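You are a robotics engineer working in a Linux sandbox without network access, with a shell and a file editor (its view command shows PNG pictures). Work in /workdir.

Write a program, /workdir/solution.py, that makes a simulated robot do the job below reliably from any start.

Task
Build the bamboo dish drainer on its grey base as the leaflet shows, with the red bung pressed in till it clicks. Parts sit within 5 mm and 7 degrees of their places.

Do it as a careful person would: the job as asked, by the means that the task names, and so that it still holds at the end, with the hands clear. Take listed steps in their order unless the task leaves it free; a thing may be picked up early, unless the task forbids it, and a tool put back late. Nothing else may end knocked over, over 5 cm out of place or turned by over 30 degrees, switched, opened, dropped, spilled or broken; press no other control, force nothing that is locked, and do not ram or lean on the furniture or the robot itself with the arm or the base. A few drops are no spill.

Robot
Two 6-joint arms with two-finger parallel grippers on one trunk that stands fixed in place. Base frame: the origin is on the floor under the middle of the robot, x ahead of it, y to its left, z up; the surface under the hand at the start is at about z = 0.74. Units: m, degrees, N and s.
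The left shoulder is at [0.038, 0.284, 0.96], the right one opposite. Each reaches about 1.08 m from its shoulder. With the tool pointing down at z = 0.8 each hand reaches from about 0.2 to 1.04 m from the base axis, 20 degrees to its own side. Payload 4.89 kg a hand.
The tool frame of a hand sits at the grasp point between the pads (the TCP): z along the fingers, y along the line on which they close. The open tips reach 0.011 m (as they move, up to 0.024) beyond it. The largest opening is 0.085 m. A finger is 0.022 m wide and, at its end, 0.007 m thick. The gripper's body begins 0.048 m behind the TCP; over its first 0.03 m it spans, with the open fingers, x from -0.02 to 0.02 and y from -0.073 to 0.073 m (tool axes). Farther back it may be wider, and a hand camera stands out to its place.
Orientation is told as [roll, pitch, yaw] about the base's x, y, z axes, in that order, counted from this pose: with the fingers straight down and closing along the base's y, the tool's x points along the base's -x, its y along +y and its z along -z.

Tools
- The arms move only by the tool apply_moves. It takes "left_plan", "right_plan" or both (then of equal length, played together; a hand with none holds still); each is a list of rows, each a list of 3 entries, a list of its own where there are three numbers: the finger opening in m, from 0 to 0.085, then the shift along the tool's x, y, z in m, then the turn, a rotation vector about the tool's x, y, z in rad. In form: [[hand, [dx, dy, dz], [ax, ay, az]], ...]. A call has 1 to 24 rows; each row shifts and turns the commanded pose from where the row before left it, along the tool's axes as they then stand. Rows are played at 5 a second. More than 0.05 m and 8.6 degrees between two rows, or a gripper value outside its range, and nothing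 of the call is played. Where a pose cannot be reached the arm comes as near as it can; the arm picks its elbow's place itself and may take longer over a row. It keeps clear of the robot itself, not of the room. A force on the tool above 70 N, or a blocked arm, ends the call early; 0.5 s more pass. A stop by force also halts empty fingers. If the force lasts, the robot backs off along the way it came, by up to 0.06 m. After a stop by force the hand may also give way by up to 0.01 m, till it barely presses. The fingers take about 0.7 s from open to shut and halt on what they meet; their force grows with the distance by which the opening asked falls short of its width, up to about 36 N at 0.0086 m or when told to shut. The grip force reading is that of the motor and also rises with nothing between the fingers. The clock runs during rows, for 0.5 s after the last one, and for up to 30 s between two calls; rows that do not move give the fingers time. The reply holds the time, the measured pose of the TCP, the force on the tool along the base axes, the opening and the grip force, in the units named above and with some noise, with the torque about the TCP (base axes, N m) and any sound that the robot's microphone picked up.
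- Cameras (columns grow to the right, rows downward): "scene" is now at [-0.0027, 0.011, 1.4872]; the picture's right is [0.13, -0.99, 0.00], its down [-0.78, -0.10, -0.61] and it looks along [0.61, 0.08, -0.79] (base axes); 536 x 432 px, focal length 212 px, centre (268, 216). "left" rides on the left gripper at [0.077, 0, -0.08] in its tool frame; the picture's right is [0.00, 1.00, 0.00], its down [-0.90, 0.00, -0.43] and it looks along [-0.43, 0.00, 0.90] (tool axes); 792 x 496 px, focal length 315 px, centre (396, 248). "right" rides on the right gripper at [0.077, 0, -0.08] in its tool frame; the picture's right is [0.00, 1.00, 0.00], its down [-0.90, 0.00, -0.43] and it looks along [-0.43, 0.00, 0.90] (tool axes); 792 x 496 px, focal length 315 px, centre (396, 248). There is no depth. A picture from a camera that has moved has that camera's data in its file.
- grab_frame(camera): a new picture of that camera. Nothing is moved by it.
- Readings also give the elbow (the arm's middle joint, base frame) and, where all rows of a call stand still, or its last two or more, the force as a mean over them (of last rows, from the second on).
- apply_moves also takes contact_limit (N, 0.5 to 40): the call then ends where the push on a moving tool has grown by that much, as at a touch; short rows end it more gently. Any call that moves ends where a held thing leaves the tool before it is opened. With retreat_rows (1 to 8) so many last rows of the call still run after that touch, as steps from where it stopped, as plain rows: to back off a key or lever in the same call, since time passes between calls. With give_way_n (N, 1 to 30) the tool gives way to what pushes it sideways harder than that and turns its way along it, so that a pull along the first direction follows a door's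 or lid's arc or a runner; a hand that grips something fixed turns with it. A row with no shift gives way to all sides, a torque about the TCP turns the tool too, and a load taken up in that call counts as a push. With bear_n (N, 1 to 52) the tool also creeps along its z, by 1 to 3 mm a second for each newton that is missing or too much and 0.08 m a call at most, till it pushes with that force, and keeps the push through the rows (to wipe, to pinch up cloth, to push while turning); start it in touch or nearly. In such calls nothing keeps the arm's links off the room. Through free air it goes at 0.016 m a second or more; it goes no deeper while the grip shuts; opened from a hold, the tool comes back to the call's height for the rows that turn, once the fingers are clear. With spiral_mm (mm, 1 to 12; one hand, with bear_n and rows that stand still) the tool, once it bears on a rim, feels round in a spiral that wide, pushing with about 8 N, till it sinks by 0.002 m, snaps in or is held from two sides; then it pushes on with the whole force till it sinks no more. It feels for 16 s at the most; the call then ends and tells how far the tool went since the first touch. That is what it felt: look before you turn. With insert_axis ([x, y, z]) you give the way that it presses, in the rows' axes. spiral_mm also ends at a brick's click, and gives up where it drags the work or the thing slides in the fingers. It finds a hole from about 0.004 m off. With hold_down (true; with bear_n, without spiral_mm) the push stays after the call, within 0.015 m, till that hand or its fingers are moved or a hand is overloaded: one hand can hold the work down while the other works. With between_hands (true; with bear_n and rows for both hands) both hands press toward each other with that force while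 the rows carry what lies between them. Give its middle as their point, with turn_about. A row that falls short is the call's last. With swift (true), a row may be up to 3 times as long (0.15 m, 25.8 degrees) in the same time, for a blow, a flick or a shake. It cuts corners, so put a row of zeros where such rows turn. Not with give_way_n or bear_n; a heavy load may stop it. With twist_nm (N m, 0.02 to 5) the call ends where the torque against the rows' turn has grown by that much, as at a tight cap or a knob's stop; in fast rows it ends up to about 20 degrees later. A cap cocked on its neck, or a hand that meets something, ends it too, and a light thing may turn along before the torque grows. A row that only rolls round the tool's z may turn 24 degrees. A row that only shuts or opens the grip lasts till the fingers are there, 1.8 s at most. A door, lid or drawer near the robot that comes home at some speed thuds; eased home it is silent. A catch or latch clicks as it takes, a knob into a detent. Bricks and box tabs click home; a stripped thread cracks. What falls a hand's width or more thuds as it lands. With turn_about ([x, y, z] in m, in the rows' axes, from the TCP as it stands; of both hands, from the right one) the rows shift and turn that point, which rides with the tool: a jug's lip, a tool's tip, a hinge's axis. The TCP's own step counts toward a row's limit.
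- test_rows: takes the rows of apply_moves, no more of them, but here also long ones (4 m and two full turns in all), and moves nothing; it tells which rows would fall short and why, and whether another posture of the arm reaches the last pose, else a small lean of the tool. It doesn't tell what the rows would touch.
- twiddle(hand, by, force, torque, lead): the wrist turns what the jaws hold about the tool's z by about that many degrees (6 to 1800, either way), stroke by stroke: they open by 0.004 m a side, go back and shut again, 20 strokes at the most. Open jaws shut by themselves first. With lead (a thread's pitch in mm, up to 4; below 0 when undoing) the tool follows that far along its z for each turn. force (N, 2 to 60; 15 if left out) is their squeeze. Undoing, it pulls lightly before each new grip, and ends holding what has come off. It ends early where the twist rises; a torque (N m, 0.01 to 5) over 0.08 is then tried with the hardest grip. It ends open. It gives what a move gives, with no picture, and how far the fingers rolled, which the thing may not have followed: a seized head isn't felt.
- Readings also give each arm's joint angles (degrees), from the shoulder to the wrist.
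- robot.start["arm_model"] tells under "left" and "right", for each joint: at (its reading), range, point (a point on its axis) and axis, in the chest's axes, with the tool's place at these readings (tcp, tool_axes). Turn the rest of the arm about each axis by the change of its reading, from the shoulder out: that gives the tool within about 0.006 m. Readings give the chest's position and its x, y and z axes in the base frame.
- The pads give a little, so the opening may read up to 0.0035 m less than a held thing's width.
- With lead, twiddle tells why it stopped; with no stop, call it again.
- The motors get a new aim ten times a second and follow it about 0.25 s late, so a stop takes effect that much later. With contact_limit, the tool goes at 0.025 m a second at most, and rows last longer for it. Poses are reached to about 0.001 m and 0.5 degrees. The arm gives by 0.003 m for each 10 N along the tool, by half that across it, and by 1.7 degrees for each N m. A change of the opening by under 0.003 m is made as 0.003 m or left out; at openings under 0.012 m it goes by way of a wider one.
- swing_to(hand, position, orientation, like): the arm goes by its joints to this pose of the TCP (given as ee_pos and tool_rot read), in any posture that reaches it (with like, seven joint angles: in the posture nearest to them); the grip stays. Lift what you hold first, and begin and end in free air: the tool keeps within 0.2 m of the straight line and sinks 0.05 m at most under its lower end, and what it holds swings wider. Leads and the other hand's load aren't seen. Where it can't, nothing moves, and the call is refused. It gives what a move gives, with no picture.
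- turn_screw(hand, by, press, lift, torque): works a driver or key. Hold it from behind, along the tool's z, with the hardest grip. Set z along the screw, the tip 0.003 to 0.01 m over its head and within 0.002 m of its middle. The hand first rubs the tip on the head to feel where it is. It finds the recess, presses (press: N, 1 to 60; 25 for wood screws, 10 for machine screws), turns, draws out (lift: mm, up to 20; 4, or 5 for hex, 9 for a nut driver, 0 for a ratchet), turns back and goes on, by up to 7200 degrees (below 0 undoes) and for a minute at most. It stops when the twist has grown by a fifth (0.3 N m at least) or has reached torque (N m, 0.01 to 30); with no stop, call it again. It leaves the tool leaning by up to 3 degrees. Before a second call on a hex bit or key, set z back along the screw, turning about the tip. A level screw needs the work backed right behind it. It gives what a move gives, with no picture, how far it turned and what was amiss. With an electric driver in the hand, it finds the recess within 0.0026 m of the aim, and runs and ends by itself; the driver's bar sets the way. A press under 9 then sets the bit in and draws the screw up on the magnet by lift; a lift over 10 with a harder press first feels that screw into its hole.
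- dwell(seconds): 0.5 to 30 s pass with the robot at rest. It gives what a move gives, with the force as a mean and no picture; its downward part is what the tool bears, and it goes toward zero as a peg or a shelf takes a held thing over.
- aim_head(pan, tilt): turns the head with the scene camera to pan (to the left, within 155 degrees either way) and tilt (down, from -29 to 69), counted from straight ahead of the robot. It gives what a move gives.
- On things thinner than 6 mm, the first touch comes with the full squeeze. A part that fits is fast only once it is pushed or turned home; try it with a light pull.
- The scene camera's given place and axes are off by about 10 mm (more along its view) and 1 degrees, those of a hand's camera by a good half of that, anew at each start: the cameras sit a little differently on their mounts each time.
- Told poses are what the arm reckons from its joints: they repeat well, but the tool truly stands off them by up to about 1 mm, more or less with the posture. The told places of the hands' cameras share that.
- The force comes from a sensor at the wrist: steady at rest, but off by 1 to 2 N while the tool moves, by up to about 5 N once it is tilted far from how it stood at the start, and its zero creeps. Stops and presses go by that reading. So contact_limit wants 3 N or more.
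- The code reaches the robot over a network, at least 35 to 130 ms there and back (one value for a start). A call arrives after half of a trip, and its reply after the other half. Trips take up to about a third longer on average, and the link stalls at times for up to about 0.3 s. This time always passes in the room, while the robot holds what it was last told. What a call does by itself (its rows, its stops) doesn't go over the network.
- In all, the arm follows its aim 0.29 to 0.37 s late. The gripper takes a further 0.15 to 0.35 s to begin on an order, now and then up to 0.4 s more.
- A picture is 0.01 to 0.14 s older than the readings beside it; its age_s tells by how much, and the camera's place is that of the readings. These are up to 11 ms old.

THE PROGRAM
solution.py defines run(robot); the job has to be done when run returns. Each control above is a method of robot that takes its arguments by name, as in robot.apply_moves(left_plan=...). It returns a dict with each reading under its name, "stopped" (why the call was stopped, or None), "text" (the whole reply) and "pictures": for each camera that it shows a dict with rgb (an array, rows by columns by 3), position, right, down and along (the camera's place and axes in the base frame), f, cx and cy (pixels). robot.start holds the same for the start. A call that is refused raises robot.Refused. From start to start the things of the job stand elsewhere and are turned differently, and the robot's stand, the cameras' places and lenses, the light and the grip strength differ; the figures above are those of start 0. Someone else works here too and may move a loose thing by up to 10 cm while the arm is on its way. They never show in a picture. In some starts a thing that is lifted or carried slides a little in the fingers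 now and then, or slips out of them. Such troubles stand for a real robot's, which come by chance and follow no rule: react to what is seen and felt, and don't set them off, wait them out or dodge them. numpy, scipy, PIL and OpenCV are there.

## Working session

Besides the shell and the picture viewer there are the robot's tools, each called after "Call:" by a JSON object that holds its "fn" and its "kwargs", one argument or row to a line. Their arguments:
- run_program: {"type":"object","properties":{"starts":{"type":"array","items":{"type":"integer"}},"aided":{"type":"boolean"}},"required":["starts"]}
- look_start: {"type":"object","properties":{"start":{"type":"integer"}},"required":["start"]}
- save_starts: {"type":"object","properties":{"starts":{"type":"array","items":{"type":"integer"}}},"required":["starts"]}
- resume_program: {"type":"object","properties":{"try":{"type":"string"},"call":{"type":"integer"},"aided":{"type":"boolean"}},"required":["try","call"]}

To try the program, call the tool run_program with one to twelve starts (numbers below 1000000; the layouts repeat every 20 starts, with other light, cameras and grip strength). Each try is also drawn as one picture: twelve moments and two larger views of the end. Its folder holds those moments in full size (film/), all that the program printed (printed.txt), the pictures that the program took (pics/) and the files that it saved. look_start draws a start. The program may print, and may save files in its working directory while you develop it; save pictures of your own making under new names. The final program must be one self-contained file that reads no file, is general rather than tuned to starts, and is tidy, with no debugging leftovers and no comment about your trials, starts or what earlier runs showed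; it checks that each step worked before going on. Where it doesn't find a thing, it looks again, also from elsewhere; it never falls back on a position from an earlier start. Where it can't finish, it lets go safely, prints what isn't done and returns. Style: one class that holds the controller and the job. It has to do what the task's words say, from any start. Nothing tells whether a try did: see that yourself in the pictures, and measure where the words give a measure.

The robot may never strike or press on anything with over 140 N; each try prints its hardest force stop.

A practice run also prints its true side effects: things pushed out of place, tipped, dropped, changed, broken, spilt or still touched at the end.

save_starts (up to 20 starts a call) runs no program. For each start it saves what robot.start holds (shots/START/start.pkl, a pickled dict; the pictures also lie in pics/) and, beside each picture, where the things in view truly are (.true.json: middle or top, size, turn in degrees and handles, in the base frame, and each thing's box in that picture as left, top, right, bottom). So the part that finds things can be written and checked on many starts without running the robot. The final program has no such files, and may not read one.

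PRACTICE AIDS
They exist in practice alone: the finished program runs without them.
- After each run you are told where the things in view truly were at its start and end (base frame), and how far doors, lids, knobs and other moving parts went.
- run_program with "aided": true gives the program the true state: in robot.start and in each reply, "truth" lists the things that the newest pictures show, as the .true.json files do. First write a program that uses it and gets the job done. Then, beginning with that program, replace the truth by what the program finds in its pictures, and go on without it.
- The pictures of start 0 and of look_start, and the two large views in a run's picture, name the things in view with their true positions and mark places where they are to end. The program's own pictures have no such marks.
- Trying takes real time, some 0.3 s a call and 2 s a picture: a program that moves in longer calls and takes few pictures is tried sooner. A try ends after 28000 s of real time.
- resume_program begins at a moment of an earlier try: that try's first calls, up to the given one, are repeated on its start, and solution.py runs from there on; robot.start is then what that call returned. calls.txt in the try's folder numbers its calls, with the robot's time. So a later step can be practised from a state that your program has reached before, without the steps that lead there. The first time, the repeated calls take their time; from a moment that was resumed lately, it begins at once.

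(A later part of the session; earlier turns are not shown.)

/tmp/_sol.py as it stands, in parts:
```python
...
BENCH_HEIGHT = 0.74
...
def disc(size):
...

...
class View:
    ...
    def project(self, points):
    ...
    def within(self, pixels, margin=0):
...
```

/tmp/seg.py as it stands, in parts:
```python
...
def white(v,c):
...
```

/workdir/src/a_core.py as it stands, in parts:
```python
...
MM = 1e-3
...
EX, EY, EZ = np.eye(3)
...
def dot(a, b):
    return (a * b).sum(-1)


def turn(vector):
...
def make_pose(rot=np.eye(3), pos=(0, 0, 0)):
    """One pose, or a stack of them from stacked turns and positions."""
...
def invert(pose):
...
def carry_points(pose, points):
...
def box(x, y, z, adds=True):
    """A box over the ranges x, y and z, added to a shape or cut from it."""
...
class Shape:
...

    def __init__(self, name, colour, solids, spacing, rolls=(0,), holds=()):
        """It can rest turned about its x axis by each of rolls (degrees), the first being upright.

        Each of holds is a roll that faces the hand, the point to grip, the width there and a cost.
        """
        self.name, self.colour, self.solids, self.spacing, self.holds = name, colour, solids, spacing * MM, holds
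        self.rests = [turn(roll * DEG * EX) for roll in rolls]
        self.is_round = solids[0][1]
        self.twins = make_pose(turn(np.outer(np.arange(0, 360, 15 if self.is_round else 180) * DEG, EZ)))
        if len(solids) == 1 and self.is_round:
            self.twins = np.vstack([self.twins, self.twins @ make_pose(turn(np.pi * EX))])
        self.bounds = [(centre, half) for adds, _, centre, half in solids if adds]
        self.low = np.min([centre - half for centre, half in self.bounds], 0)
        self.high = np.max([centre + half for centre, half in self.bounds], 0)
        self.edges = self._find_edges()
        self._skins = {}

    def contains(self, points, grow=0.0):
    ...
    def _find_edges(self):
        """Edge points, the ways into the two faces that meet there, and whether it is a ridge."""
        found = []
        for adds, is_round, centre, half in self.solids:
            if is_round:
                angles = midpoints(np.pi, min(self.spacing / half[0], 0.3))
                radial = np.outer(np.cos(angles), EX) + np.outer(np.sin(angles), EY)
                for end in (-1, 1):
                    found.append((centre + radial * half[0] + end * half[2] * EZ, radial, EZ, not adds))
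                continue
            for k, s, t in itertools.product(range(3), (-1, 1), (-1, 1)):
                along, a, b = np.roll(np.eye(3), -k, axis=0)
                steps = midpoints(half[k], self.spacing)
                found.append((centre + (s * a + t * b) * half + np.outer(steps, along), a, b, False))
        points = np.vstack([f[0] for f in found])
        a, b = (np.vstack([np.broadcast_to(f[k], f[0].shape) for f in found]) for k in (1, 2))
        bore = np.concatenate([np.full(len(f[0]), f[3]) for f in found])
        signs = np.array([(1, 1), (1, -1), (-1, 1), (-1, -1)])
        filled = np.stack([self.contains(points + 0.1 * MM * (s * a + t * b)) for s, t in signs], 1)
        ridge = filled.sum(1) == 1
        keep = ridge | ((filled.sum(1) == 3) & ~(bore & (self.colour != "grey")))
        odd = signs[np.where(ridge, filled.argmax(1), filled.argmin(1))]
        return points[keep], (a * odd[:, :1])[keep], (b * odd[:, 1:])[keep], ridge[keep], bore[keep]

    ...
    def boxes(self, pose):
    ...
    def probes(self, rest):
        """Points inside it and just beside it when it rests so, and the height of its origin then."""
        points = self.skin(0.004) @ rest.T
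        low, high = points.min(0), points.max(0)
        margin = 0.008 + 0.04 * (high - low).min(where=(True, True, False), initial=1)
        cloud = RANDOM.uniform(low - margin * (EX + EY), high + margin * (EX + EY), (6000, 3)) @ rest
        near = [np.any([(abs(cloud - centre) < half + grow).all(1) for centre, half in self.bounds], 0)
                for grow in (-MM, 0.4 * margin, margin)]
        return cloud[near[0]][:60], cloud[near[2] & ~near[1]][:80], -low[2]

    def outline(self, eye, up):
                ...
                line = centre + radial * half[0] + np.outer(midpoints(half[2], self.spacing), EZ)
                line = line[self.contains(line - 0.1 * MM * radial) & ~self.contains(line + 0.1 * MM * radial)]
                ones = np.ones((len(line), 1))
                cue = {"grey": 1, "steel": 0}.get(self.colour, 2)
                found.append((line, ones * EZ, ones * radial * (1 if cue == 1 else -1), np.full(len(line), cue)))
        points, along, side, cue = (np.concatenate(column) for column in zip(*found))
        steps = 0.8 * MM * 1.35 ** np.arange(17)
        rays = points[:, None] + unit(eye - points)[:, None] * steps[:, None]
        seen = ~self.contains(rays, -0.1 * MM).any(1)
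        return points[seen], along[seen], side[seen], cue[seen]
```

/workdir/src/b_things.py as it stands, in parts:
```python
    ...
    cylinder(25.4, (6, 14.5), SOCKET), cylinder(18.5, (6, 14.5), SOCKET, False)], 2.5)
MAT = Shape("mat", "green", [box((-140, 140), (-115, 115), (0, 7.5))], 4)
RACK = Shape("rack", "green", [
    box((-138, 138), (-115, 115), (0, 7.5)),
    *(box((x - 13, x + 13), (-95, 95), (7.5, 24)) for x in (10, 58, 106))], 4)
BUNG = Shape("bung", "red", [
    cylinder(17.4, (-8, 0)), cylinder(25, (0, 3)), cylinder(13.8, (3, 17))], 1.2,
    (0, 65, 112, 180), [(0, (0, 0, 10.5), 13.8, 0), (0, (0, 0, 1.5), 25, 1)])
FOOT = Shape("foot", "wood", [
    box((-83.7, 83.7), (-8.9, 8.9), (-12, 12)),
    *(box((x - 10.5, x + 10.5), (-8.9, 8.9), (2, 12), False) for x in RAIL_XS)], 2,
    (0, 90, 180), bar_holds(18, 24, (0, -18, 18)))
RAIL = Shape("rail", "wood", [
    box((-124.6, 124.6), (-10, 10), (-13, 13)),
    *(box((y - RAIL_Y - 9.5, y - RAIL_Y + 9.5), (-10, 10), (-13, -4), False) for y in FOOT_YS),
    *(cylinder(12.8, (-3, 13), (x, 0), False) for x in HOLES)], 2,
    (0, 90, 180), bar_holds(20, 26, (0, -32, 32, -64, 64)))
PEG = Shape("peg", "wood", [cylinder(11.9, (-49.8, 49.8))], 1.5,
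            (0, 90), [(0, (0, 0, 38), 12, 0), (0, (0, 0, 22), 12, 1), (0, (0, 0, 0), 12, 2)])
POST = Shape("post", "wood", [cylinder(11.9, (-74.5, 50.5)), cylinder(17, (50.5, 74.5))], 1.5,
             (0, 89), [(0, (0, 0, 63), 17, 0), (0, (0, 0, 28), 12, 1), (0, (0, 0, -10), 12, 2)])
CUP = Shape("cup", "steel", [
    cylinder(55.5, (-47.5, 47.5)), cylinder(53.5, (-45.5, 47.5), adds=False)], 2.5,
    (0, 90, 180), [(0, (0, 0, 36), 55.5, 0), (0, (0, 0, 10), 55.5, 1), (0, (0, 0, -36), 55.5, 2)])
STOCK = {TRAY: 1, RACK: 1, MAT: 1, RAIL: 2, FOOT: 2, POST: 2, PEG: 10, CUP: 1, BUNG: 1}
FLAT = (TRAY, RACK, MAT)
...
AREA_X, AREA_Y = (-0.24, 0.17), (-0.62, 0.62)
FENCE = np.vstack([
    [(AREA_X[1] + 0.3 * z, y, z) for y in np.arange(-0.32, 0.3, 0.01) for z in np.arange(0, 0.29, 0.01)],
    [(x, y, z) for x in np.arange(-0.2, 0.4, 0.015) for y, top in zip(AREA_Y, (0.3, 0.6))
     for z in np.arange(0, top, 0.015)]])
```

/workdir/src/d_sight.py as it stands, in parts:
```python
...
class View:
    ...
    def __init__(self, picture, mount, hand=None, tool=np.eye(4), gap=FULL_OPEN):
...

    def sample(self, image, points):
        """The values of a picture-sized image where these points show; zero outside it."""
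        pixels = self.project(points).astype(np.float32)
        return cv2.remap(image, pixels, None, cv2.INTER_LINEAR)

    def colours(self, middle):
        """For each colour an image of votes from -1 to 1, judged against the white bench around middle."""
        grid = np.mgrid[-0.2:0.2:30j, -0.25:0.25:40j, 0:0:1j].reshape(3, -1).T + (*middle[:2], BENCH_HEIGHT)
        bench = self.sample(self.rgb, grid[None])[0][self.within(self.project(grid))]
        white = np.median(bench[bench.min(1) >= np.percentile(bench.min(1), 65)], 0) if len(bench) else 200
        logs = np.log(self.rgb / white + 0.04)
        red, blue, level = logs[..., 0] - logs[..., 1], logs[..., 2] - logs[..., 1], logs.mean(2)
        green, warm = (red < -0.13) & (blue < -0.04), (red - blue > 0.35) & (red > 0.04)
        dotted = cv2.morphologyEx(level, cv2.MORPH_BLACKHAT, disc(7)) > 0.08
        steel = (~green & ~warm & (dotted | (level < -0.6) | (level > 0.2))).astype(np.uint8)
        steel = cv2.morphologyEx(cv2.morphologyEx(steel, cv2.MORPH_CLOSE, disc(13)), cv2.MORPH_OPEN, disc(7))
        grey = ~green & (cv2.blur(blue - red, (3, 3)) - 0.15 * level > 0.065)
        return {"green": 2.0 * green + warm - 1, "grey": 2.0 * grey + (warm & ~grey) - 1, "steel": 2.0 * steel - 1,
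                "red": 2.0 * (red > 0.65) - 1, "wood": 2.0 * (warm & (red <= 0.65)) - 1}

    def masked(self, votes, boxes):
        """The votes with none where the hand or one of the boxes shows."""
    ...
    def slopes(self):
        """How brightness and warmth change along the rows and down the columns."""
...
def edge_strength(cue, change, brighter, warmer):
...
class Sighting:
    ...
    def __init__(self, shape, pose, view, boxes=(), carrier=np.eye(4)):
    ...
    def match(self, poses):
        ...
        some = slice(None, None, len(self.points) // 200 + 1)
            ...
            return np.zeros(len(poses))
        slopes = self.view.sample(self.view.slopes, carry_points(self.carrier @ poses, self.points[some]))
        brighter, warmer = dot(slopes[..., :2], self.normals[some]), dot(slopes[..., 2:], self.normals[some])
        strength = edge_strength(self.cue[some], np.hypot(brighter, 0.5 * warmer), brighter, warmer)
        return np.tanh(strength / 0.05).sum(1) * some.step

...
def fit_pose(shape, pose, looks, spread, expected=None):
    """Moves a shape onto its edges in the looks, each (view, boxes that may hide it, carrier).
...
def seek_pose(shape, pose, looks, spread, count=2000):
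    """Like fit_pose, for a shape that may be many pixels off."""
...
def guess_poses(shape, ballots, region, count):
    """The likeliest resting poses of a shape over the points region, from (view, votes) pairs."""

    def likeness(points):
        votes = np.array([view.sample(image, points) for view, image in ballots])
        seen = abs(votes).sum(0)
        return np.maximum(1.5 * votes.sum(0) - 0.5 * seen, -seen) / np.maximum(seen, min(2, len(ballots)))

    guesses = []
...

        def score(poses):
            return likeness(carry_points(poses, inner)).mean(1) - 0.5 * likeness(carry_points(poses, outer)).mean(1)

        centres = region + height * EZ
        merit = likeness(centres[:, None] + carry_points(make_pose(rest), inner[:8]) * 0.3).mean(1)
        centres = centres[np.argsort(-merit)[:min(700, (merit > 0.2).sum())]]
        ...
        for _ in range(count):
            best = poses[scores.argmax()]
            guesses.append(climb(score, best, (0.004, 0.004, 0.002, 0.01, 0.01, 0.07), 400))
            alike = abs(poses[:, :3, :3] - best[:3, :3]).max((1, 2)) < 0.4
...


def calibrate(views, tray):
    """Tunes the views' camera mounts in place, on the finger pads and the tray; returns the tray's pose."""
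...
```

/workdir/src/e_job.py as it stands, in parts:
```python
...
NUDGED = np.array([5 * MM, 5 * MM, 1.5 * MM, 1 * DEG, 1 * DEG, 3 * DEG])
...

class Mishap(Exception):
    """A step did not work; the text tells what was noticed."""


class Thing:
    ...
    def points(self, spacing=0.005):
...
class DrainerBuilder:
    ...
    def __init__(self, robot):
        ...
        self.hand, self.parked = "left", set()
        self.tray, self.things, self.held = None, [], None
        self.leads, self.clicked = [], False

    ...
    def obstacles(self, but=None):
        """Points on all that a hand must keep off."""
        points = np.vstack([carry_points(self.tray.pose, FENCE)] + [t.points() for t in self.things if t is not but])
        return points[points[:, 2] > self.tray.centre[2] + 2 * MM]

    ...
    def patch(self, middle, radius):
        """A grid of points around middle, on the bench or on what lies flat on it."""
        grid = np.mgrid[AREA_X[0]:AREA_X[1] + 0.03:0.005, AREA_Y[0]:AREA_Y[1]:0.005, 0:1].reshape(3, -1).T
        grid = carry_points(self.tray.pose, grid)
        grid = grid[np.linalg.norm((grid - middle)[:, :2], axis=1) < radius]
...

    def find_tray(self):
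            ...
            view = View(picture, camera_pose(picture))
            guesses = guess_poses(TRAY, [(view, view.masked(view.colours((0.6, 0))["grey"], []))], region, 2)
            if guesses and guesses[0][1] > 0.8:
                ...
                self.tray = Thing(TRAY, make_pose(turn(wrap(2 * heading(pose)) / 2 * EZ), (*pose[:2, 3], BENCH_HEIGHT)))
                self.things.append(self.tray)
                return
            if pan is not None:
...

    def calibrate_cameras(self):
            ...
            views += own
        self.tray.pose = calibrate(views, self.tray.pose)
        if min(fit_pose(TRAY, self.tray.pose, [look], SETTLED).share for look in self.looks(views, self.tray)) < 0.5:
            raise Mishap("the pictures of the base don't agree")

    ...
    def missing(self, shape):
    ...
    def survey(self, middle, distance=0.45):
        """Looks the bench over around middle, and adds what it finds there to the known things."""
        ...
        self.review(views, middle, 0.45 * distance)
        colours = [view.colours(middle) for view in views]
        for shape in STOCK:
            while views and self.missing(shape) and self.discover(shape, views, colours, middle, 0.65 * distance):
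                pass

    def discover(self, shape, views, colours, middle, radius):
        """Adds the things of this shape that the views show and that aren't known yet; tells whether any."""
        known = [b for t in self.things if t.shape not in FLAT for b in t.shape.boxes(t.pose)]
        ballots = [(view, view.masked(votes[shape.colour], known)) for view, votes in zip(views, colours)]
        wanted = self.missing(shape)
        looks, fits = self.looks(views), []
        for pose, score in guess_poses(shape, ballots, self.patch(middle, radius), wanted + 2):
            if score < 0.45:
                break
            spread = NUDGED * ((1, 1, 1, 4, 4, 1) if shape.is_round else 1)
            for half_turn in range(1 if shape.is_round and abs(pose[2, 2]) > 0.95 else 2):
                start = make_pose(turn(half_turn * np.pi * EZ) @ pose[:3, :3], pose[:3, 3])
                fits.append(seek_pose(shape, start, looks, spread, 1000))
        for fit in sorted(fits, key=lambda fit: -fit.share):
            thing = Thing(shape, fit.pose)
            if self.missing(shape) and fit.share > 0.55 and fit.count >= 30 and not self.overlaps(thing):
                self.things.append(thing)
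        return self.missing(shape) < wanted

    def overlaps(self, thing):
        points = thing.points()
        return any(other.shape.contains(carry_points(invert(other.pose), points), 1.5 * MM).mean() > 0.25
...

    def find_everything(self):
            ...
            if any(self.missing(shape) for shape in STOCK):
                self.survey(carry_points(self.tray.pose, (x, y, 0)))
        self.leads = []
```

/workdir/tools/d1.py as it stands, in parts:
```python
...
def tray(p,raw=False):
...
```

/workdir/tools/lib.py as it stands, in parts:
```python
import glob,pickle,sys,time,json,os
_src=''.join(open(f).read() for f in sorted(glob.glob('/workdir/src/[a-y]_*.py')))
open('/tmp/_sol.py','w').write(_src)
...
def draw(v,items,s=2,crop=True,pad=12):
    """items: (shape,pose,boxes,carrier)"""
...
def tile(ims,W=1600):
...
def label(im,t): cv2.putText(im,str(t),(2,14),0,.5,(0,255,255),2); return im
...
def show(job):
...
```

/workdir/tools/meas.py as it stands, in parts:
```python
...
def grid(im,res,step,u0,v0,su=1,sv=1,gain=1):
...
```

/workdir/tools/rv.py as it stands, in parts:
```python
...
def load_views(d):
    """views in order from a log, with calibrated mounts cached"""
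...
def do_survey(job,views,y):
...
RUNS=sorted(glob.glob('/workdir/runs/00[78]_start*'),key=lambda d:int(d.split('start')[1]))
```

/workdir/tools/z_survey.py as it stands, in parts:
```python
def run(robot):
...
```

View /workdir/v/a.png

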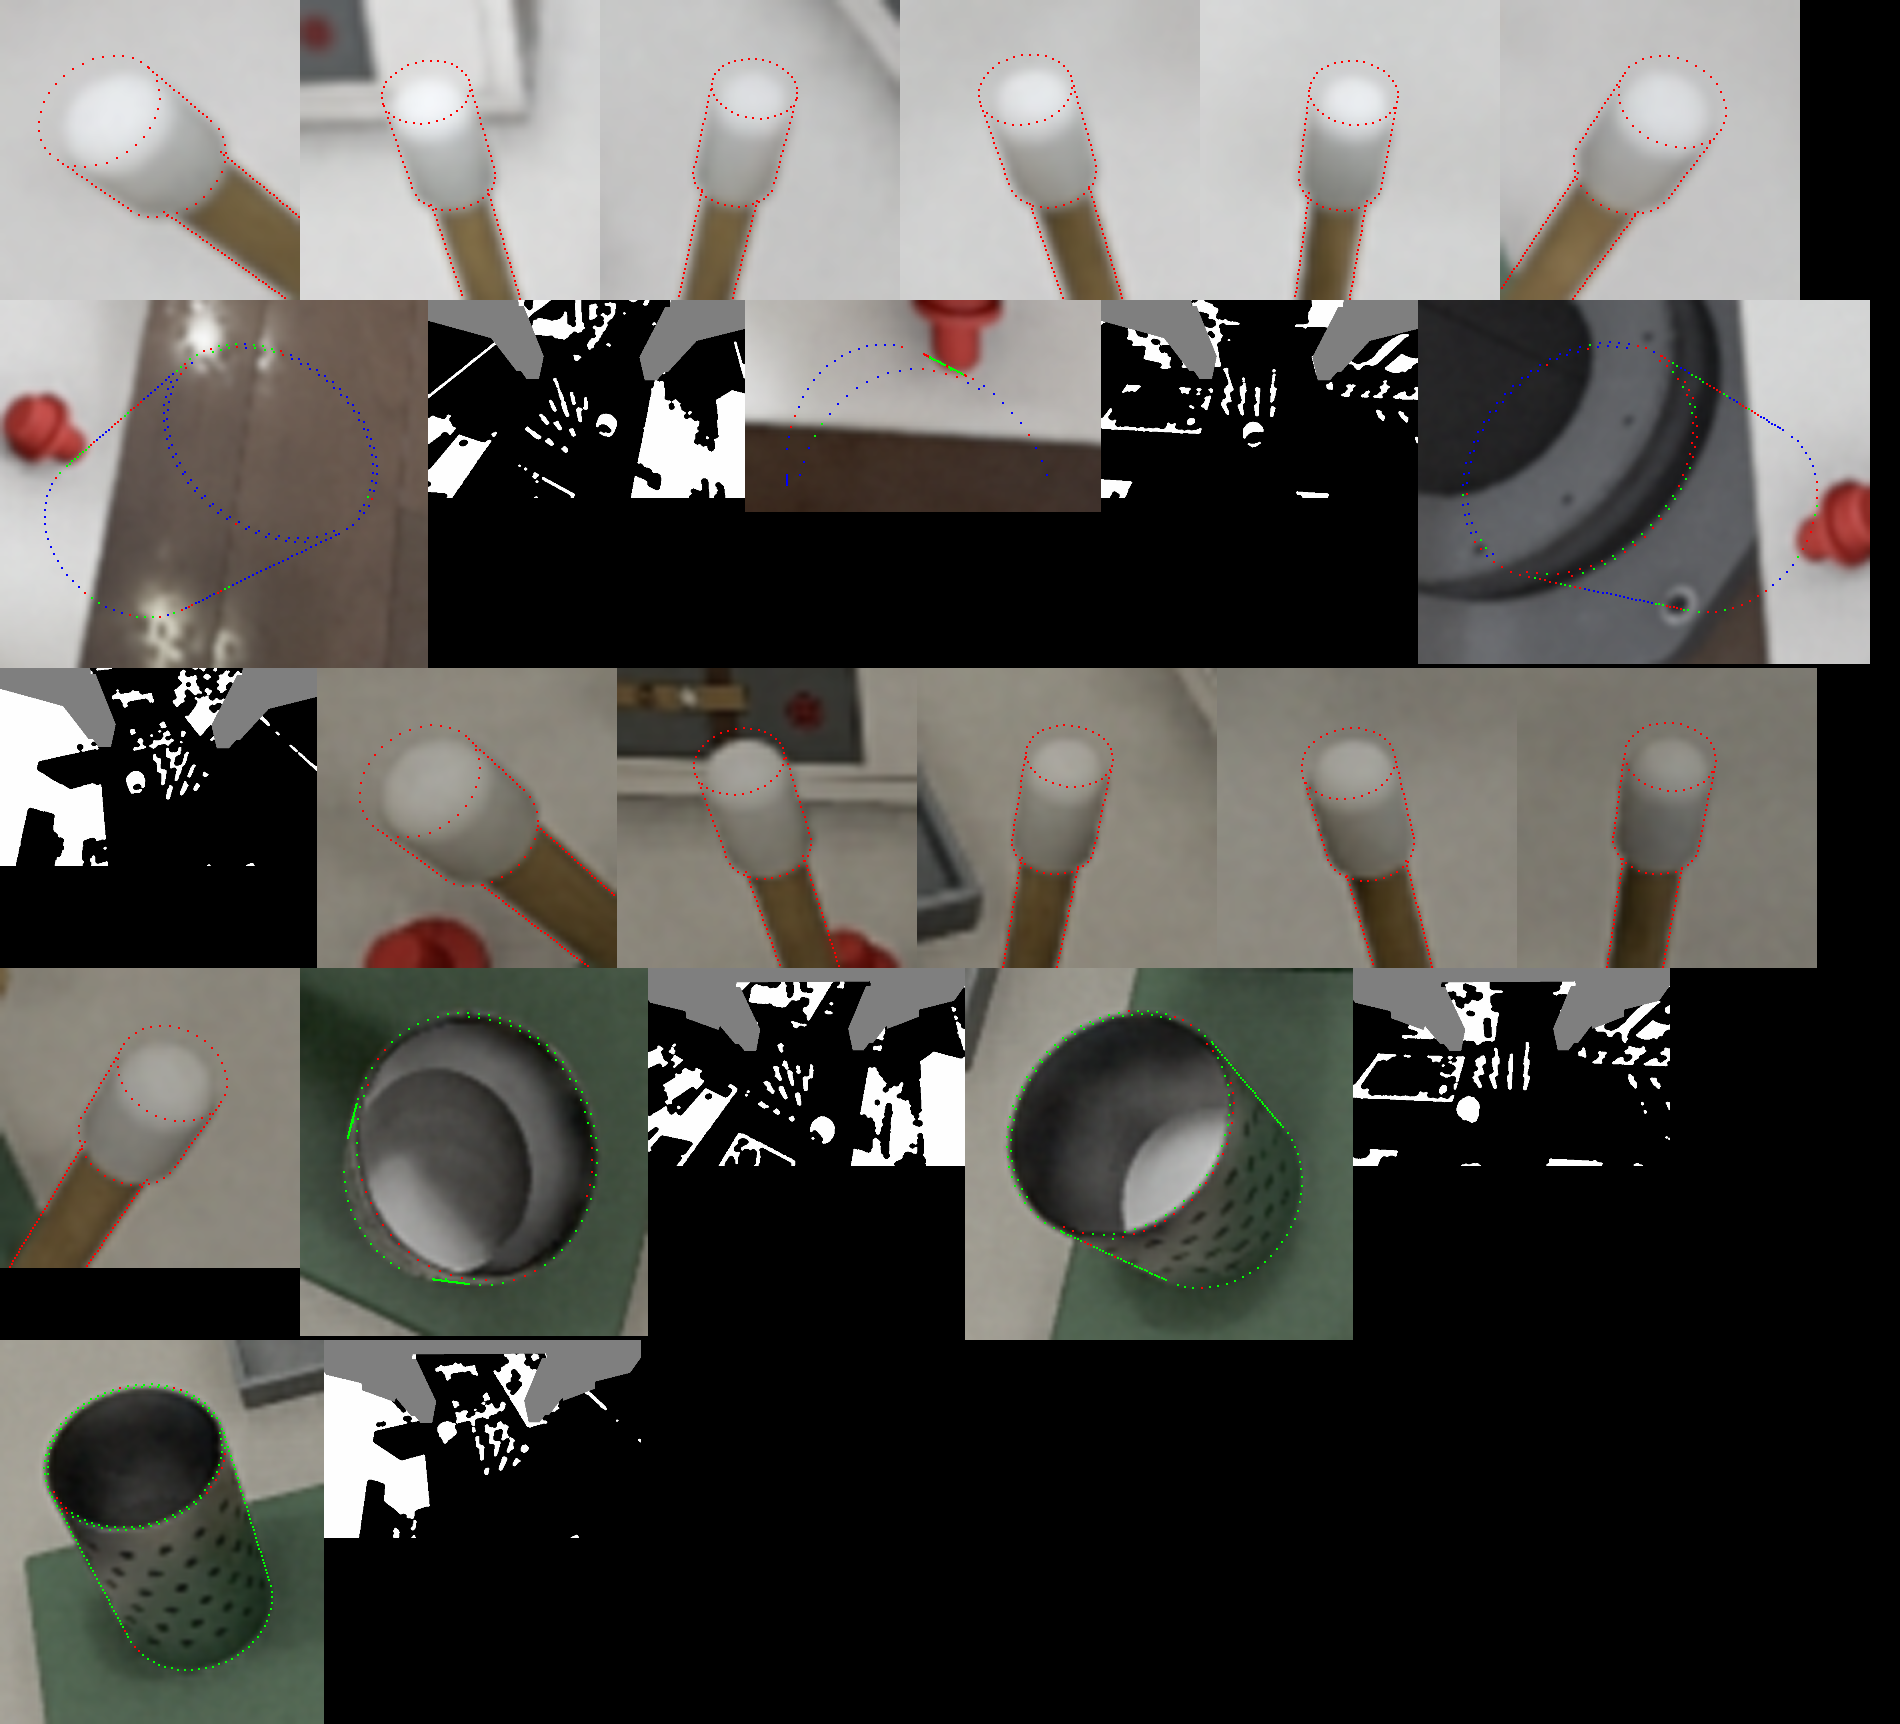

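```bash
cd /workdir && python3 - <<'EOF'
import re
def sub(f,a,b,n=1):
    s=open(f).read(); assert s.count(a)>=1,(f,a); open(f,'w').write(s.replace(a,b) if n==0 else s.replace(a,b,n))
A,B,C,D,E=['src/'+x for x in ('a_core.py','b_things.py','c_hand.py','d_sight.py','e_job.py')]
sub(A,'''    def __init__(self, name, colour, solids, spacing, rolls=(0,), holds=()):
        """It can rest turned about its x axis by each of rolls (degrees), the first being upright.

        Each of holds is a roll that faces the hand, the point to grip, the width there and a cost.
        """
''','''    def __init__(self, name, colour, solids, spacing, rolls=(0,), holds=(), cap=np.inf):
        """It can rest turned about its x axis by each of rolls (degrees), the first being upright.

        Each of holds is a roll that faces the hand, the point to grip, the width there and a cost.
        Above the height cap it is white.
        """
''')
sub(A,'''        self.rests = [turn''','''        self.cap = cap * MM
        self.rests = [turn''')
sub(A,'''~(bore & (self.colour != "grey")))''','''~(bore & (self.colour == "wood")))''')
sub(A,'''        return cloud[near[0]][:60], cloud[near[2] & ~near[1]][:80], -low[2]''',
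'''        white = cloud[:, 2] > self.cap
        return cloud[near[0] & ~white][:60], cloud[near[2] & (white | ~near[1])][:80], -low[2]''')
sub(A,'''        seen = ~self.contains(rays, -0.1 * MM).any(1)
        return points[seen], along[seen], side[seen], cue[seen]''','''        seen = ~self.contains(rays, -0.1 * MM).any(1) & (points[:, 2] < self.cap + 8 * MM)
        return points[seen], along[seen], side[seen], np.where(points[:, 2] < self.cap, cue, 0)[seen]''')
sub(B,'(0, (0, 0, -10), 12, 2)])','(0, (0, 0, -10), 12, 2)], cap=50)')
sub(B,'box((-140, 140), (-115, 115)','box((-138, 138), (-115, 115)')
sub(B,'(0, 90, 180), [(0, (0, 0, 36)','(0, 90), [(0, (0, 0, 36)')
sub(D,'''    def colours(self, middle):
        """For each colour an image of votes from -1 to 1, judged against the white bench around middle."""
''','''    def over_area(self, bench):
        """Which pixels look onto the working stretch of the bench."""
        camera = invert(bench) @ self.camera
        pixels = np.dstack(np.meshgrid(*map(np.arange, self.rgb.shape[1::-1])))
        rays = (pixels - self.centre) / self.focal @ camera[:3, :2].T + camera[:3, 2]
        spots = camera[:2, 3] + rays[..., :2] * camera[2, 3] / np.maximum(-rays[..., 2:], 1e-6)
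        low, high = np.transpose([AREA_X, AREA_Y])
        return ((spots > low) & (spots < high)).all(2)

    def colours(self, middle):
        """For each colour an image of votes from -1 to 1, judged against the white bench around middle."""
''')
s=open(E).read()
a=s.index("        colours = [view.colours(middle) for view in views]"); b=s.index("    def overlaps")
s=s[:a]+'''        colours = [view.colours(middle) for view in views]
        for view, votes in zip(views, colours):
            votes["steel"] *= view.over_area(self.bench)
        for shapes in ((RACK, MAT), (RAIL, FOOT), (POST, PEG), (CUP, BUNG)):
            while views and self.discover(shapes, views, colours, middle, 0.65 * distance):
                pass

    def discover(self, shapes, views, colours, middle, radius):
        """Adds the things of these shapes that the views show and that aren't known yet; tells whether any."""
        known = [b for t in self.things if t.shape not in FLAT for b in t.shape.boxes(t.pose)]
        looks, fits, count = self.looks(views), [], len(self.things)
        for shape in filter(self.missing, shapes):
            ballots = [(view, view.masked(votes[shape.colour], known)) for view, votes in zip(views, colours)]
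            spread = NUDGED * ((1, 1, 1, 4, 4, 1) if shape.is_round else 1)
            for pose, score in guess_poses(shape, ballots, self.patch(middle, radius), self.missing(shape) + 2):
                for half_turn in range(1 if shape is PEG or shape.is_round and abs(pose[2, 2]) > 0.95 else 2):
                    start = make_pose(turn(half_turn * np.pi * EZ) @ pose[:3, :3], pose[:3, 3])
                    fits.append((shape, seek_pose(shape, start, looks, spread, 1000)))
        for shape, fit in sorted(fits, key=lambda f: (0.5 - f[1].share) * f[1].count):
            thing = Thing(shape, fit.pose)
            if self.missing(shape) and fit.share > 0.65 and fit.count >= 30 and not self.overlaps(thing):
                self.things.append(thing)
                DBG.append((shape.name, fit.share, fit.count))
        return len(self.things) > count

'''+s[b:]
s=s.replace("self.tray, self.things, self.held = None, [], None","self.tray, self.bench, self.things, self.held = None, None, [], None")
s=s.replace("                self.things.append(self.tray)\n","                self.things, self.bench = [self.tray], self.tray.pose\n")
s=s.replace("        self.tray.pose = calibrate(views, self.tray.pose)\n","        self.bench = self.tray.pose = calibrate(views, self.tray.pose)\n")
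s=s.replace("carry_points(self.tray.pose, FENCE)","carry_points(self.bench, FENCE)").replace("grid = carry_points(self.tray.pose, grid)","grid = carry_points(self.bench, grid)").replace("self.survey(carry_points(self.tray.pose, (x, y, 0)))","self.survey(carry_points(self.bench, (x, y, 0)))")
s=s.replace("class Mishap","DBG = []\n\n\nclass Mishap")
open(E,'w').write(s)
sub(D,'''            best = poses[scores.argmax()]
''','''            if scores.max() < 0.3:
                break
            best = poses[scores.argmax()]
''')
EOF
cat > /tmp/t.py <<'EOF'
exec(open('tools/rv.py').read())
import cProfile,pstats
d='runs/007_start0'
job,views=load_views(d)
cProfile.run('do_survey(job,views[6:9],.38); do_survey(job,views[9:12],-.37)','/tmp/p')
pstats.Stats('/tmp/p').sort_stats('cumtime').print_stats(22)
print([(n,round(s,2),c) for n,s,c in DBG]); show(job)
EOF
python3 /tmp/t.py | cut -c1-600
```

```text
Sat Dec 26 07:06:36 2026    /tmp/p

         3256685 function calls (3247205 primitive calls) in 25.886 seconds

   Ordered by: cumulative time
   List reduced from 266 to 22 due to restriction <22>

   ncalls  tottime  percall  cumtime  percall filename:lineno(function)
        1    0.000    0.000   25.892   25.892 {built-in method builtins.exec}
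        1    0.000    0.000   25.892   25.892 <string>:1(<module>)
        2    0.000    0.000   25.892   12.946 <string>:22(do_survey)
        2    0.002    0.001   25.892   12.946 /tmp/_sol.py:975(survey)
       14    0.004    0.000   25.599    1.828 /tmp/_sol.py:988(discover)
      183    0.003    0.000   21.958    0.120 /tmp/_sol.py:660(seek_pose)
     6144    0.062    0.000   12.680    0.002 {built-in method builtins.sum}
      297    0.076    0.000   12.313    0.041 /tmp/_sol.py:649(climb)
      732    0.002    0.000   11.217    0.015 /tmp/_sol.py:663(<lambda>)
     2928    0.005    0.000   11.209    0.004 /tmp/_sol.py:663(<genexpr>)
     2196    1.228    0.001   11.204    0.005 /tmp/_sol.py:599(match)
      367    0.079    0.000    9.797    0.027 /tmp/_sol.py:628(fit_pose)
10636/1156    0.003    0.000    9.715    0.008 {built-in method builtins.max}
      549    0.002    0.000    9.714    0.018 /tmp/_sol.py:664(<genexpr>)
    84208    7.122    0.000    7.122    0.000 {method 'reduce' of 'numpy.ufunc' objects}
     5103    0.016    0.000    6.354    0.001 /tmp/_sol.py:512(sample)
     5505    0.146    0.000    5.526    0.001 /tmp/_sol.py:609(measure)
    14034    3.305    0.000    5.463    0.000 /tmp/_sol.py:504(project)
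    23048    1.935    0.000    5.259    0.000 /tmp/_sol.py:33(dot)
     2751    0.112    0.000    4.628    0.002 /tmp/_sol.py:586(__init__)
     5183    1.052    0.000    4.622    0.001 /tmp/_sol.py:558(find_edges)
       18    0.054    0.003    3.521    0.196 /tmp/_sol.py:667(guess_poses)


[('mat', np.float64(0.92), 770), ('rail', np.float64(0.97), 1629), ('rail', np.float64(0.99), 1515), ('foot', np.float64(0.98), 990), ('foot', np.float64(0.91), 965), ('rack', np.float64(0.84), 2158), ('peg', np.float64(1.0), 411), ('peg', np.float64(1.0), 403), ('peg', np.float64(1.0), 402), ('peg', np.float64(0.99), 406), ('peg', np.float64(0.97), 409), ('peg', np.float64(0.97), 405), ('peg', np.float64(0.95), 412), ('peg', np.float64(0.92), 406), ('peg', np.float64(0.86), 429), ('peg', np.float64(1.0), 404)]
   base [629.89 107.6  738.99] axis [ 0. -0.  1.] yaw 0.0
   mat [599.88 442.42 737.27] axis [0. 0. 1.] yaw 0.1
   rail [599.79 520.81 759.8 ] axis [ 0.   -0.02  1.  ] yaw -180.0
   rail [599.83 468.8  759.79] axis [ 0.   -0.02  1.  ] yaw 0.0
   foot [579.96 416.42 758.37] axis [ 0. -0.  1.] yaw -179.9
   foot [579.97 364.25 758.69] axis [-0.  0.  1.] yaw -180.0
   rack [ 599.65 -227.08  737.17] axis [-0.01  0.    1.  ] yaw 0.1
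   peg [ 608.84 -252.39  798.  ] axis [-0.  0.  1.] yaw -9.3
   peg [ 608.81 -202.36  797.73] axis [-0.  0.  1.] yaw 10.7
   peg [ 608.94 -152.15  797.67] axis [ 0. -0.  1.] yaw 4.9
   peg [ 657.07 -202.38  797.87] axis [-0.  0.  1.] yaw -2.1
   peg [ 608.89 -302.52  799.13] axis [0. 0. 1.] yaw 1.4
   peg [ 656.9  -302.67  797.52] axis [0.   0.01 1.  ] yaw -7.3
   peg [ 656.86 -252.47  799.09] axis [-0. -0.  1.] yaw -5.1
   peg [ 705.01 -252.37  797.3 ] axis [-0.  0.  1.] yaw 4.2
   peg [ 704.87 -302.55  803.09] axis [0.01 0.01 1.  ] yaw 11.4
   peg [ 657.2  -152.03  798.14] axis [-0.01  0.    1.  ] yaw -3.3
```

```bash
cd /workdir && cat > tools/ed.py <<'EOF'
A,B,C,D,E,F,G=['/workdir/src/'+x for x in ('a_core.py','b_things.py','c_hand.py','d_sight.py','e_job.py','f_plan.py','g_work.py')]
def sub(f,a,b,n=1):
    s=open(f).read(); assert s.count(a)>=1,(f,a); assert n==0 or s.count(a)==1,('many',a); open(f,'w').write(s.replace(a,b))
def between(f,a,b,new):
    s=open(f).read(); i=s.index(a); j=s.index(b,i) if b else len(s); open(f,'w').write(s[:i]+new+s[j:])
EOF
python3 - <<'EOF'
exec(open('tools/ed.py').read())
sub(A,'return (a * b).sum(-1)','return np.einsum("...i,...i", a, b)')
between(D,'    def sample(self','    def over_area','''    def sample(self, image, poses, points):
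        """For each pose, the values of a picture-sized image where the points show; zero outside it."""
        relative = (invert(self.camera) @ poses).astype(np.float32)
        x, y, z = (relative[:, k, :3] @ np.float32(points).T + relative[:, k, 3:] for k in range(3))
        scale = np.float32(self.focal) / np.maximum(z, 1e-3)
        column, row = np.float32(self.centre)
        return cv2.remap(image, x * scale + column, y * scale + row, cv2.INTER_LINEAR)

''')
sub(D,'self.sample(self.rgb, grid[None])[0]','self.sample(self.rgb, np.eye(4)[None], grid)[0]')
sub(D,'''        slopes = self.view.sample(self.view.slopes, carry_points(self.carrier @ poses, self.points[some]))
        brighter, warmer = dot(slopes[..., :2], self.normals[some]), dot(slopes[..., 2:], self.normals[some])
        strength = edge_strength(self.cue[some], np.hypot(brighter, 0.5 * warmer), brighter, warmer)''',
'''        slopes = self.view.sample(self.view.slopes, self.carrier @ poses, self.points[some])
        x, y = np.float32(self.normals[some]).T
        brighter, warmer = (slopes[..., k] * x + slopes[..., k + 1] * y for k in (0, 2))
        strength = edge_strength(self.cue[some], np.sqrt(brighter ** 2 + 0.25 * warmer ** 2), brighter, warmer)''')
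sub(D,'''    def likeness(points):
        votes = np.array([view.sample(image, points) for view, image in ballots])
        seen = abs(votes).sum(0)
        return np.maximum(1.5 * votes.sum(0) - 0.5 * seen, -seen) / np.maximum(seen, min(2, len(ballots)))
''','''    def likeness(poses, points):
        votes = np.array([view.sample(image, poses, points) for view, image in ballots])
        seen = abs(votes).sum(0)
        return (np.maximum(1.5 * votes.sum(0) - 0.5 * seen, -seen) / np.maximum(seen, min(2, len(ballots)))).mean(1)
''')
sub(D,'likeness(carry_points(poses, inner)).mean(1) - 0.5 * likeness(carry_points(poses, outer)).mean(1)','likeness(poses, inner) - 0.5 * likeness(poses, outer)')
sub(D,'likeness(centres[:, None] + carry_points(make_pose(rest), inner[:8]) * 0.3).mean(1)','likeness(make_pose(rest, centres), 0.3 * inner[:8])')
EOF
cat > /tmp/t.py <<'EOF'
exec(open('tools/rv.py').read())
d='runs/007_start0'
job,views=load_views(d)
V=views[9:12]
middle=carry_points(job.tray.pose,(-.04,-.37,0))
col=[v.colours(middle) for v in V]
for v,c in zip(V,col): c['steel']*=v.over_area(job.bench)
job.discover((RACK,),V,col,middle,.29)
for sh in (POST,CUP,BUNG):
    ballots=[(v,v.masked(c[sh.colour],[])) for v,c in zip(V,col)]
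    t=time.time(); G=guess_poses(sh,ballots,job.patch(middle,.29),4); print(sh.name,time.time()-t)
    for pose,s in G:
        t=time.time();f=seek_pose(sh,pose,job.looks(V),NUDGED*(1,1,1,4,4,1),1000); print(pose[:3,3]*1000,pose[:3,2],round(s,2),f.pose[:3,3]*1000,f.pose[:3,2],round(f.share,2),f.count,round(time.time()-t,3))
for p in [(0.705,-0.152),(0.705,-0.302)]:
    f=fit_pose(POST,make_pose(pos=(*p,.823)),job.looks(V),NUDGED); print(f.pose[:3,3],f.share,f.count)
    inner,outer,h=POST.probes(POST.rests[0])
    for v,c in zip(V,col): print([v.sample(np.float32(c['wood']),f.pose[None],q).mean() for q in (inner,outer)],len(inner),len(outer))
EOF
python3 /tmp/t.py | cut -c1-600
```

```text
post 0.05560612678527832
[ 705.49 -302.76  824.64] [ 0.   -0.01  1.  ] 1.24 [ 704.85 -302.44  823.42] [0.   0.01 1.  ] 0.96 495 0.058
[ 609.08 -302.44  822.49] [0.01 0.   1.  ] 1.17 [ 608.94 -302.32  821.81] [0.   0.01 1.  ] 0.81 485 0.055
[ 705.3  -252.57  818.44] [-0.01 -0.01  1.  ] 1.15 [ 704.94 -252.31  816.59] [-0.  0.  1.] 0.74 467 0.054
[392.03 -60.47 745.54] [0.03 1.   0.01] 1.09 [393.71 -58.18 740.56] [-0.    1.    0.02] 0.43 494 0.052
[ 610.14 -152.34  822.09] [ 0.01 -0.01  1.  ] 1.07 [ 608.99 -152.16  820.1 ] [ 0. -0.  1.] 0.84 460 0.054
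[392.83 -80.33 743.95] [ 0.03 -1.    0.02] 0.96 [393.72 -88.99 740.36] [-0. -1.  0.] 0.51 443 0.048
[ 479.32 -503.27  746.93] [1.   0.06 0.01] 0.93 [ 475.9  -503.71  744.24] [1.   0.03 0.05] 0.51 403 0.045
[ 599.28 -518.51  749.3 ] [0.86 0.51 0.01] 0.89 [ 613.37 -518.63  749.26] [ 0.85  0.52 -0.06] 0.2 477 0.052
cup 0.019226551055908203
bung 0.05931591987609863
[ 426.17 -321.79  748.19] [ 0.89 -0.17  0.41] 1.44 [ 427.77 -321.47  748.98] [ 0.84 -0.07  0.55] 0.47 554 0.064
[ 425.19 -322.97  746.15] [0.9  0.12 0.41] 1.43 [ 427.48 -322.18  747.89] [0.82 0.07 0.58] 0.43 544 0.062
[ 430.93 -320.94  749.76] [0.03 0.   1.  ] 1.35 [ 429.69 -321.9   749.52] [ 0.07 -0.11  0.99] 0.46 451 0.054
[ 431.42 -321.82  753.15] [ 0.    0.01 -1.  ] 1.33 [ 429.58 -321.71  752.47] [-0.   -0.01 -1.  ] 0.43 456 0.051
[ 431.54 -322.42  755.43] [-0.01  0.   -1.  ] 1.33 [ 429.26 -321.68  752.96] [ 0.05 -0.05 -1.  ] 0.43 464 0.056
[ 429.29 -325.5   751.71] [0.46 0.78 0.43] 1.31 [ 426.33 -325.31  748.05] [0.47 0.75 0.46] 0.45 547 0.064
[ 430.72 -316.7   749.32] [ 0.11 -0.9   0.43] 1.28 [ 428.87 -319.31  749.07] [ 0.23 -0.79  0.57] 0.38 568 0.062
[ 428.76 -320.77  751.73] [ 0.37 -0.85 -0.38] 1.2 [ 429.66 -320.93  752.96] [ 0.26 -0.75 -0.6 ] 0.37 555 0.063
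[ 427.66 -323.17  751.92] [ 0.56  0.74 -0.36] 1.16 [ 427.47 -323.42  750.7 ] [ 0.58  0.75 -0.32] 0.39 533 0.061
[ 426.32 -320.01  750.58] [ 0.83 -0.42 -0.36] 1.14 [ 426.33 -320.04  750.24] [ 0.73 -0.58 -0.37] 0.36 524 0.061
[ 428.88 -321.65  752.33] [ 0.93  0.08 -0.36] 1.09 [ 429.05 -321.76  753.41] [ 0.89  0.05 -0.46] 0.37 601 0.064
[ 0.71 -0.15  0.82] 0.9839034205231388 497
[np.float32(0.53011066), np.float32(-0.7498047)] 60 80
[np.float32(0.36647135), np.float32(-0.848584)] 60 80
[np.float32(0.36363932), np.float32(-0.72578126)] 60 80
[ 0.7  -0.3   0.82] 0.9563573812196756 495
[np.float32(0.37965494), np.float32(-0.5273682)] 60 80
[np.float32(0.34277344), np.float32(-0.5940674)] 60 80
[np.float32(0.33574218), np.float32(-0.64436036)] 60 80
```

```bash
cd /workdir && python3 - <<'EOF'
exec(open('tools/ed.py').read())
sub(E,'self.patch(middle, radius), self.missing(shape) + 2)','self.patch(middle, radius), wanted + 2)')
sub(E,'''        looks, fits, count = self.looks(views), [], len(self.things)
''','''        looks, fits, count, wanted = self.looks(views), [], len(self.things), sum(map(self.missing, shapes))
''')
sub(E,'(0.5 - f[1].share)','(0.6 - f[1].share)')
sub(E,'''        colours = [view.colours(middle) for view in views]
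        for view, votes in zip(views, colours):
            votes["steel"] *= view.over_area(self.bench)
''','''        colours = [view.colours(middle, self.bench) for view in views]
''')
sub(E,'view.colours((0.6, 0))','view.colours((0.6, 0), make_pose(pos=(0.6, 0, BENCH_HEIGHT)))')
sub(D,'def colours(self, middle):','def colours(self, middle, bench):')
sub(D,'''        bench = self.sample(self.rgb, np.eye(4)[None], grid)[0][self.within(self.project(grid))]
        white = np.median(bench[bench.min(1) >= np.percentile(bench.min(1), 65)], 0) if len(bench) else 200''',
'''        top = self.sample(self.rgb, np.eye(4)[None], grid)[0][self.within(self.project(grid))]
        white = np.median(top[top.min(1) >= np.percentile(top.min(1), 65)], 0) if len(top) else 200''')
sub(D,'''        steel = cv2.morphologyEx(cv2.morphologyEx(steel, cv2.MORPH_CLOSE, disc(13)), cv2.MORPH_OPEN, disc(7))
''','''        inside = self.over_area(bench)
        steel = cv2.morphologyEx(cv2.morphologyEx(steel, cv2.MORPH_CLOSE, disc(13)), cv2.MORPH_OPEN, disc(7)) * inside
        for contour in cv2.findContours(steel, cv2.RETR_EXTERNAL, cv2.CHAIN_APPROX_SIMPLE)[0]:
            if max(cv2.boundingRect(contour)[2:]) < 160:
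                cv2.fillConvexPoly(steel, cv2.convexHull(contour), 1)
''')
sub(D,'''        return {"green": 2.0 * green + warm - 1, "grey": 2.0 * grey + (warm & ~grey) - 1, "steel": 2.0 * steel - 1,
                "red": 2.0 * (red > 0.65) - 1, "wood": 2.0 * (warm & (red <= 0.65)) - 1}''',
'''        return {"green": 2.0 * green + warm - 1, "grey": 2.0 * grey + (warm & ~grey) - 1, "red": 2.0 * (red > 0.65) - 1,
                "wood": 2.0 * (warm & (red <= 0.65)) - 1, "steel": (2.0 * steel - 1) * inside}''')
EOF
cat > /tmp/t.py <<'EOF'
exec(open('tools/rv.py').read())
ims=[]
for d in RUNS:
    job,views=load_views(d)
    if len(views)<12: continue
    V=views[9:12]
    middle=carry_points(job.tray.pose,(-.04,-.37,0))
    col=[v.colours(middle,job.bench) for v in V]
    job.discover((RACK,),V,col,middle,.29)
    print(d,len(job.things))
    for sh in (CUP,BUNG):
        ballots=[(v,v.masked(c[sh.colour],[])) for v,c in zip(V,col)]
        G=guess_poses(sh,ballots,job.patch(middle,.29),4)
        F=[]
        for k,(pose,s) in enumerate(G):
          for h in (0,1):
            F.append((seek_pose(sh,make_pose(turn(h*np.pi*EZ)@pose[:3,:3],pose[:3,3]),job.looks(V),NUDGED*(1,1,1,4,4,1),1000),k,s))
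        F.sort(key=lambda f:-f[0].share)
        for f,k,s in F[:1]+[x for x in F if np.linalg.norm(x[0].pose[:3,2]-F[0][0].pose[:3,2])>.4 or np.linalg.norm(x[0].pose[:3,3]-F[0][0].pose[:3,3])>.01][:1]: print('   ',sh.name,k,round(s,2),f.pose[:3,3]*1000,f.pose[:3,2],round(f.share,2),f.count)
        if sh is BUNG and F: ims+=[label(draw(v,[(sh,F[0][0].pose,[],np.eye(4))],7,pad=6),d[-2:]) for v in V]
cv2.imwrite('v/a.png',tile(ims,1900))
EOF
python3 /tmp/t.py | cut -c1-600
```

```text
/workdir/runs/007_start0 2
    cup 0 0.61 [ 525.76 -249.17  794.13] [0. 0. 1.] 0.83 749
    cup 4 0.35 [ 683.05 -162.47  772.41] [0.13 0.99 0.03] 0.36 497
    bung 7 1.2 [ 432.12 -321.71  750.93] [-0.92  0.02 -0.38] 0.72 574
    bung 3 1.31 [ 428.81 -322.27  749.86] [0.89 0.16 0.42] 0.51 561
/workdir/runs/008_start2 2
    cup 0 0.91 [ 455.01 -156.06  796.03] [ 0. -0.  1.] 0.92 716
    cup 1 0.65 [611.27 -42.07 767.97] [-1.    0.01 -0.07] 0.51 406
    bung 5 1.23 [ 696.31 -141.09  749.1 ] [ 0.04 -0.05  1.  ] 0.69 528
    bung 3 1.24 [ 696.37 -141.67  754.16] [-0.04  0.05 -1.  ] 0.58 543
/workdir/runs/007_start3 2
    cup 0 1.27 [ 514.73 -323.82  795.12] [0. 0. 1.] 0.86 738
    cup 2 0.86 [ 539.09 -323.84  776.41] [0.98 0.18 0.02] 0.48 472
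    bung 7 1.41 [ 499.54 -172.98  757.92] [ 0.06 -0.04  1.  ] 0.87 443
    bung 4 1.44 [ 499.53 -173.02  761.54] [ 0.01 -0.02 -1.  ] 0.63 437
/workdir/runs/008_start4 2
    cup 0 0.98 [ 420.04 -398.98  794.67] [-0.  0.  1.] 0.83 728
    cup 5 0.52 [ 406.55 -386.05  768.37] [ 0.88 -0.45  0.14] 0.28 661
    bung 2 1.3 [ 646.07 -204.55  757.09] [ 0.04 -0.04  1.  ] 0.7 513
    bung 0 1.37 [ 646.97 -204.51  759.14] [-0.12 -0.   -0.99] 0.57 495
/workdir/runs/008_start7 2
    cup 0 1.11 [ 406.12 -412.13  794.78] [ 0. -0.  1.] 0.93 731
    cup 3 0.62 [ 398.59 -432.9   773.86] [0.32 0.94 0.15] 0.45 733
    bung 0 0.61 [ 562.65 -184.19  753.32] [-0.1   0.09 -0.99] 0.46 497
/workdir/runs/008_start12 1
    cup 0 1.14 [ 509.58 -309.61  793.47] [0. 0. 1.] 0.82 722
    cup 1 0.85 [727.85 -50.04 769.82] [-0.01 -1.   -0.04] 0.4 628
    bung 4 1.29 [ 768.33 -353.56  750.82] [-0.06 -0.93 -0.37] 0.69 585
    bung 6 1.26 [ 768.07 -356.06  749.59] [0.02 0.91 0.41] 0.55 567
/workdir/runs/008_start15 1
    cup 0 1.13 [ 436.82 -375.23  794.28] [ 0. -0.  1.] 0.89 737
    cup 4 0.76 [616.53 -88.48 768.48] [-1.   -0.09 -0.  ] 0.44 452
    bung 3 1.39 [ 558.35 -159.47  754.24] [-0.01  0.04  1.  ] 0.79 468
    bung 2 1.39 [ 558.84 -158.05  756.04] [ 0.02 -0.1  -0.99] 0.58 490
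/workdir/runs/008_start16 1
    cup 1 1.13 [ 439.55 -331.3   794.2 ] [0. 0. 1.] 0.84 734
    cup 3 0.87 [ 439.72 -327.4   766.8 ] [ 0.15 -0.98 -0.11] 0.44 606
    bung 0 1.48 [ 422.51 -262.9   755.23] [-0.08 -0.01  1.  ] 0.84 435
    bung 4 1.43 [ 422.24 -262.87  758.85] [ 0.07  0.01 -1.  ] 0.66 455
/workdir/runs/008_start17 1
    cup 0 1.18 [ 539.96 -265.88  787.27] [-0.11  0.1   0.99] 0.55 729
    cup 6 0.83 [ 532.75 -254.83  786.08] [ 0.05 -0.17  0.98] 0.48 721
    bung 6 1.4 [ 552.1  -105.62  748.81] [-0.06  0.03  1.  ] 0.78 445
    bung 9 1.36 [ 552.22 -105.35  751.75] [-0.07 -0.06 -1.  ] 0.59 431
/workdir/runs/008_start19 2
    cup 0 1.07 [ 433.13 -325.6   795.38] [0. 0. 1.] 0.9 722
    cup 6 0.5 [602.23 -45.27 795.54] [-0.07 -0.13  0.99] 0.39 520
    bung 5 1.33 [ 698.57 -197.16  748.34] [ 0.03 -0.01  1.  ] 0.79 524
    bung 0 1.4 [ 698.41 -197.41  753.25] [-0.01  0.06 -1.  ] 0.7 543
```

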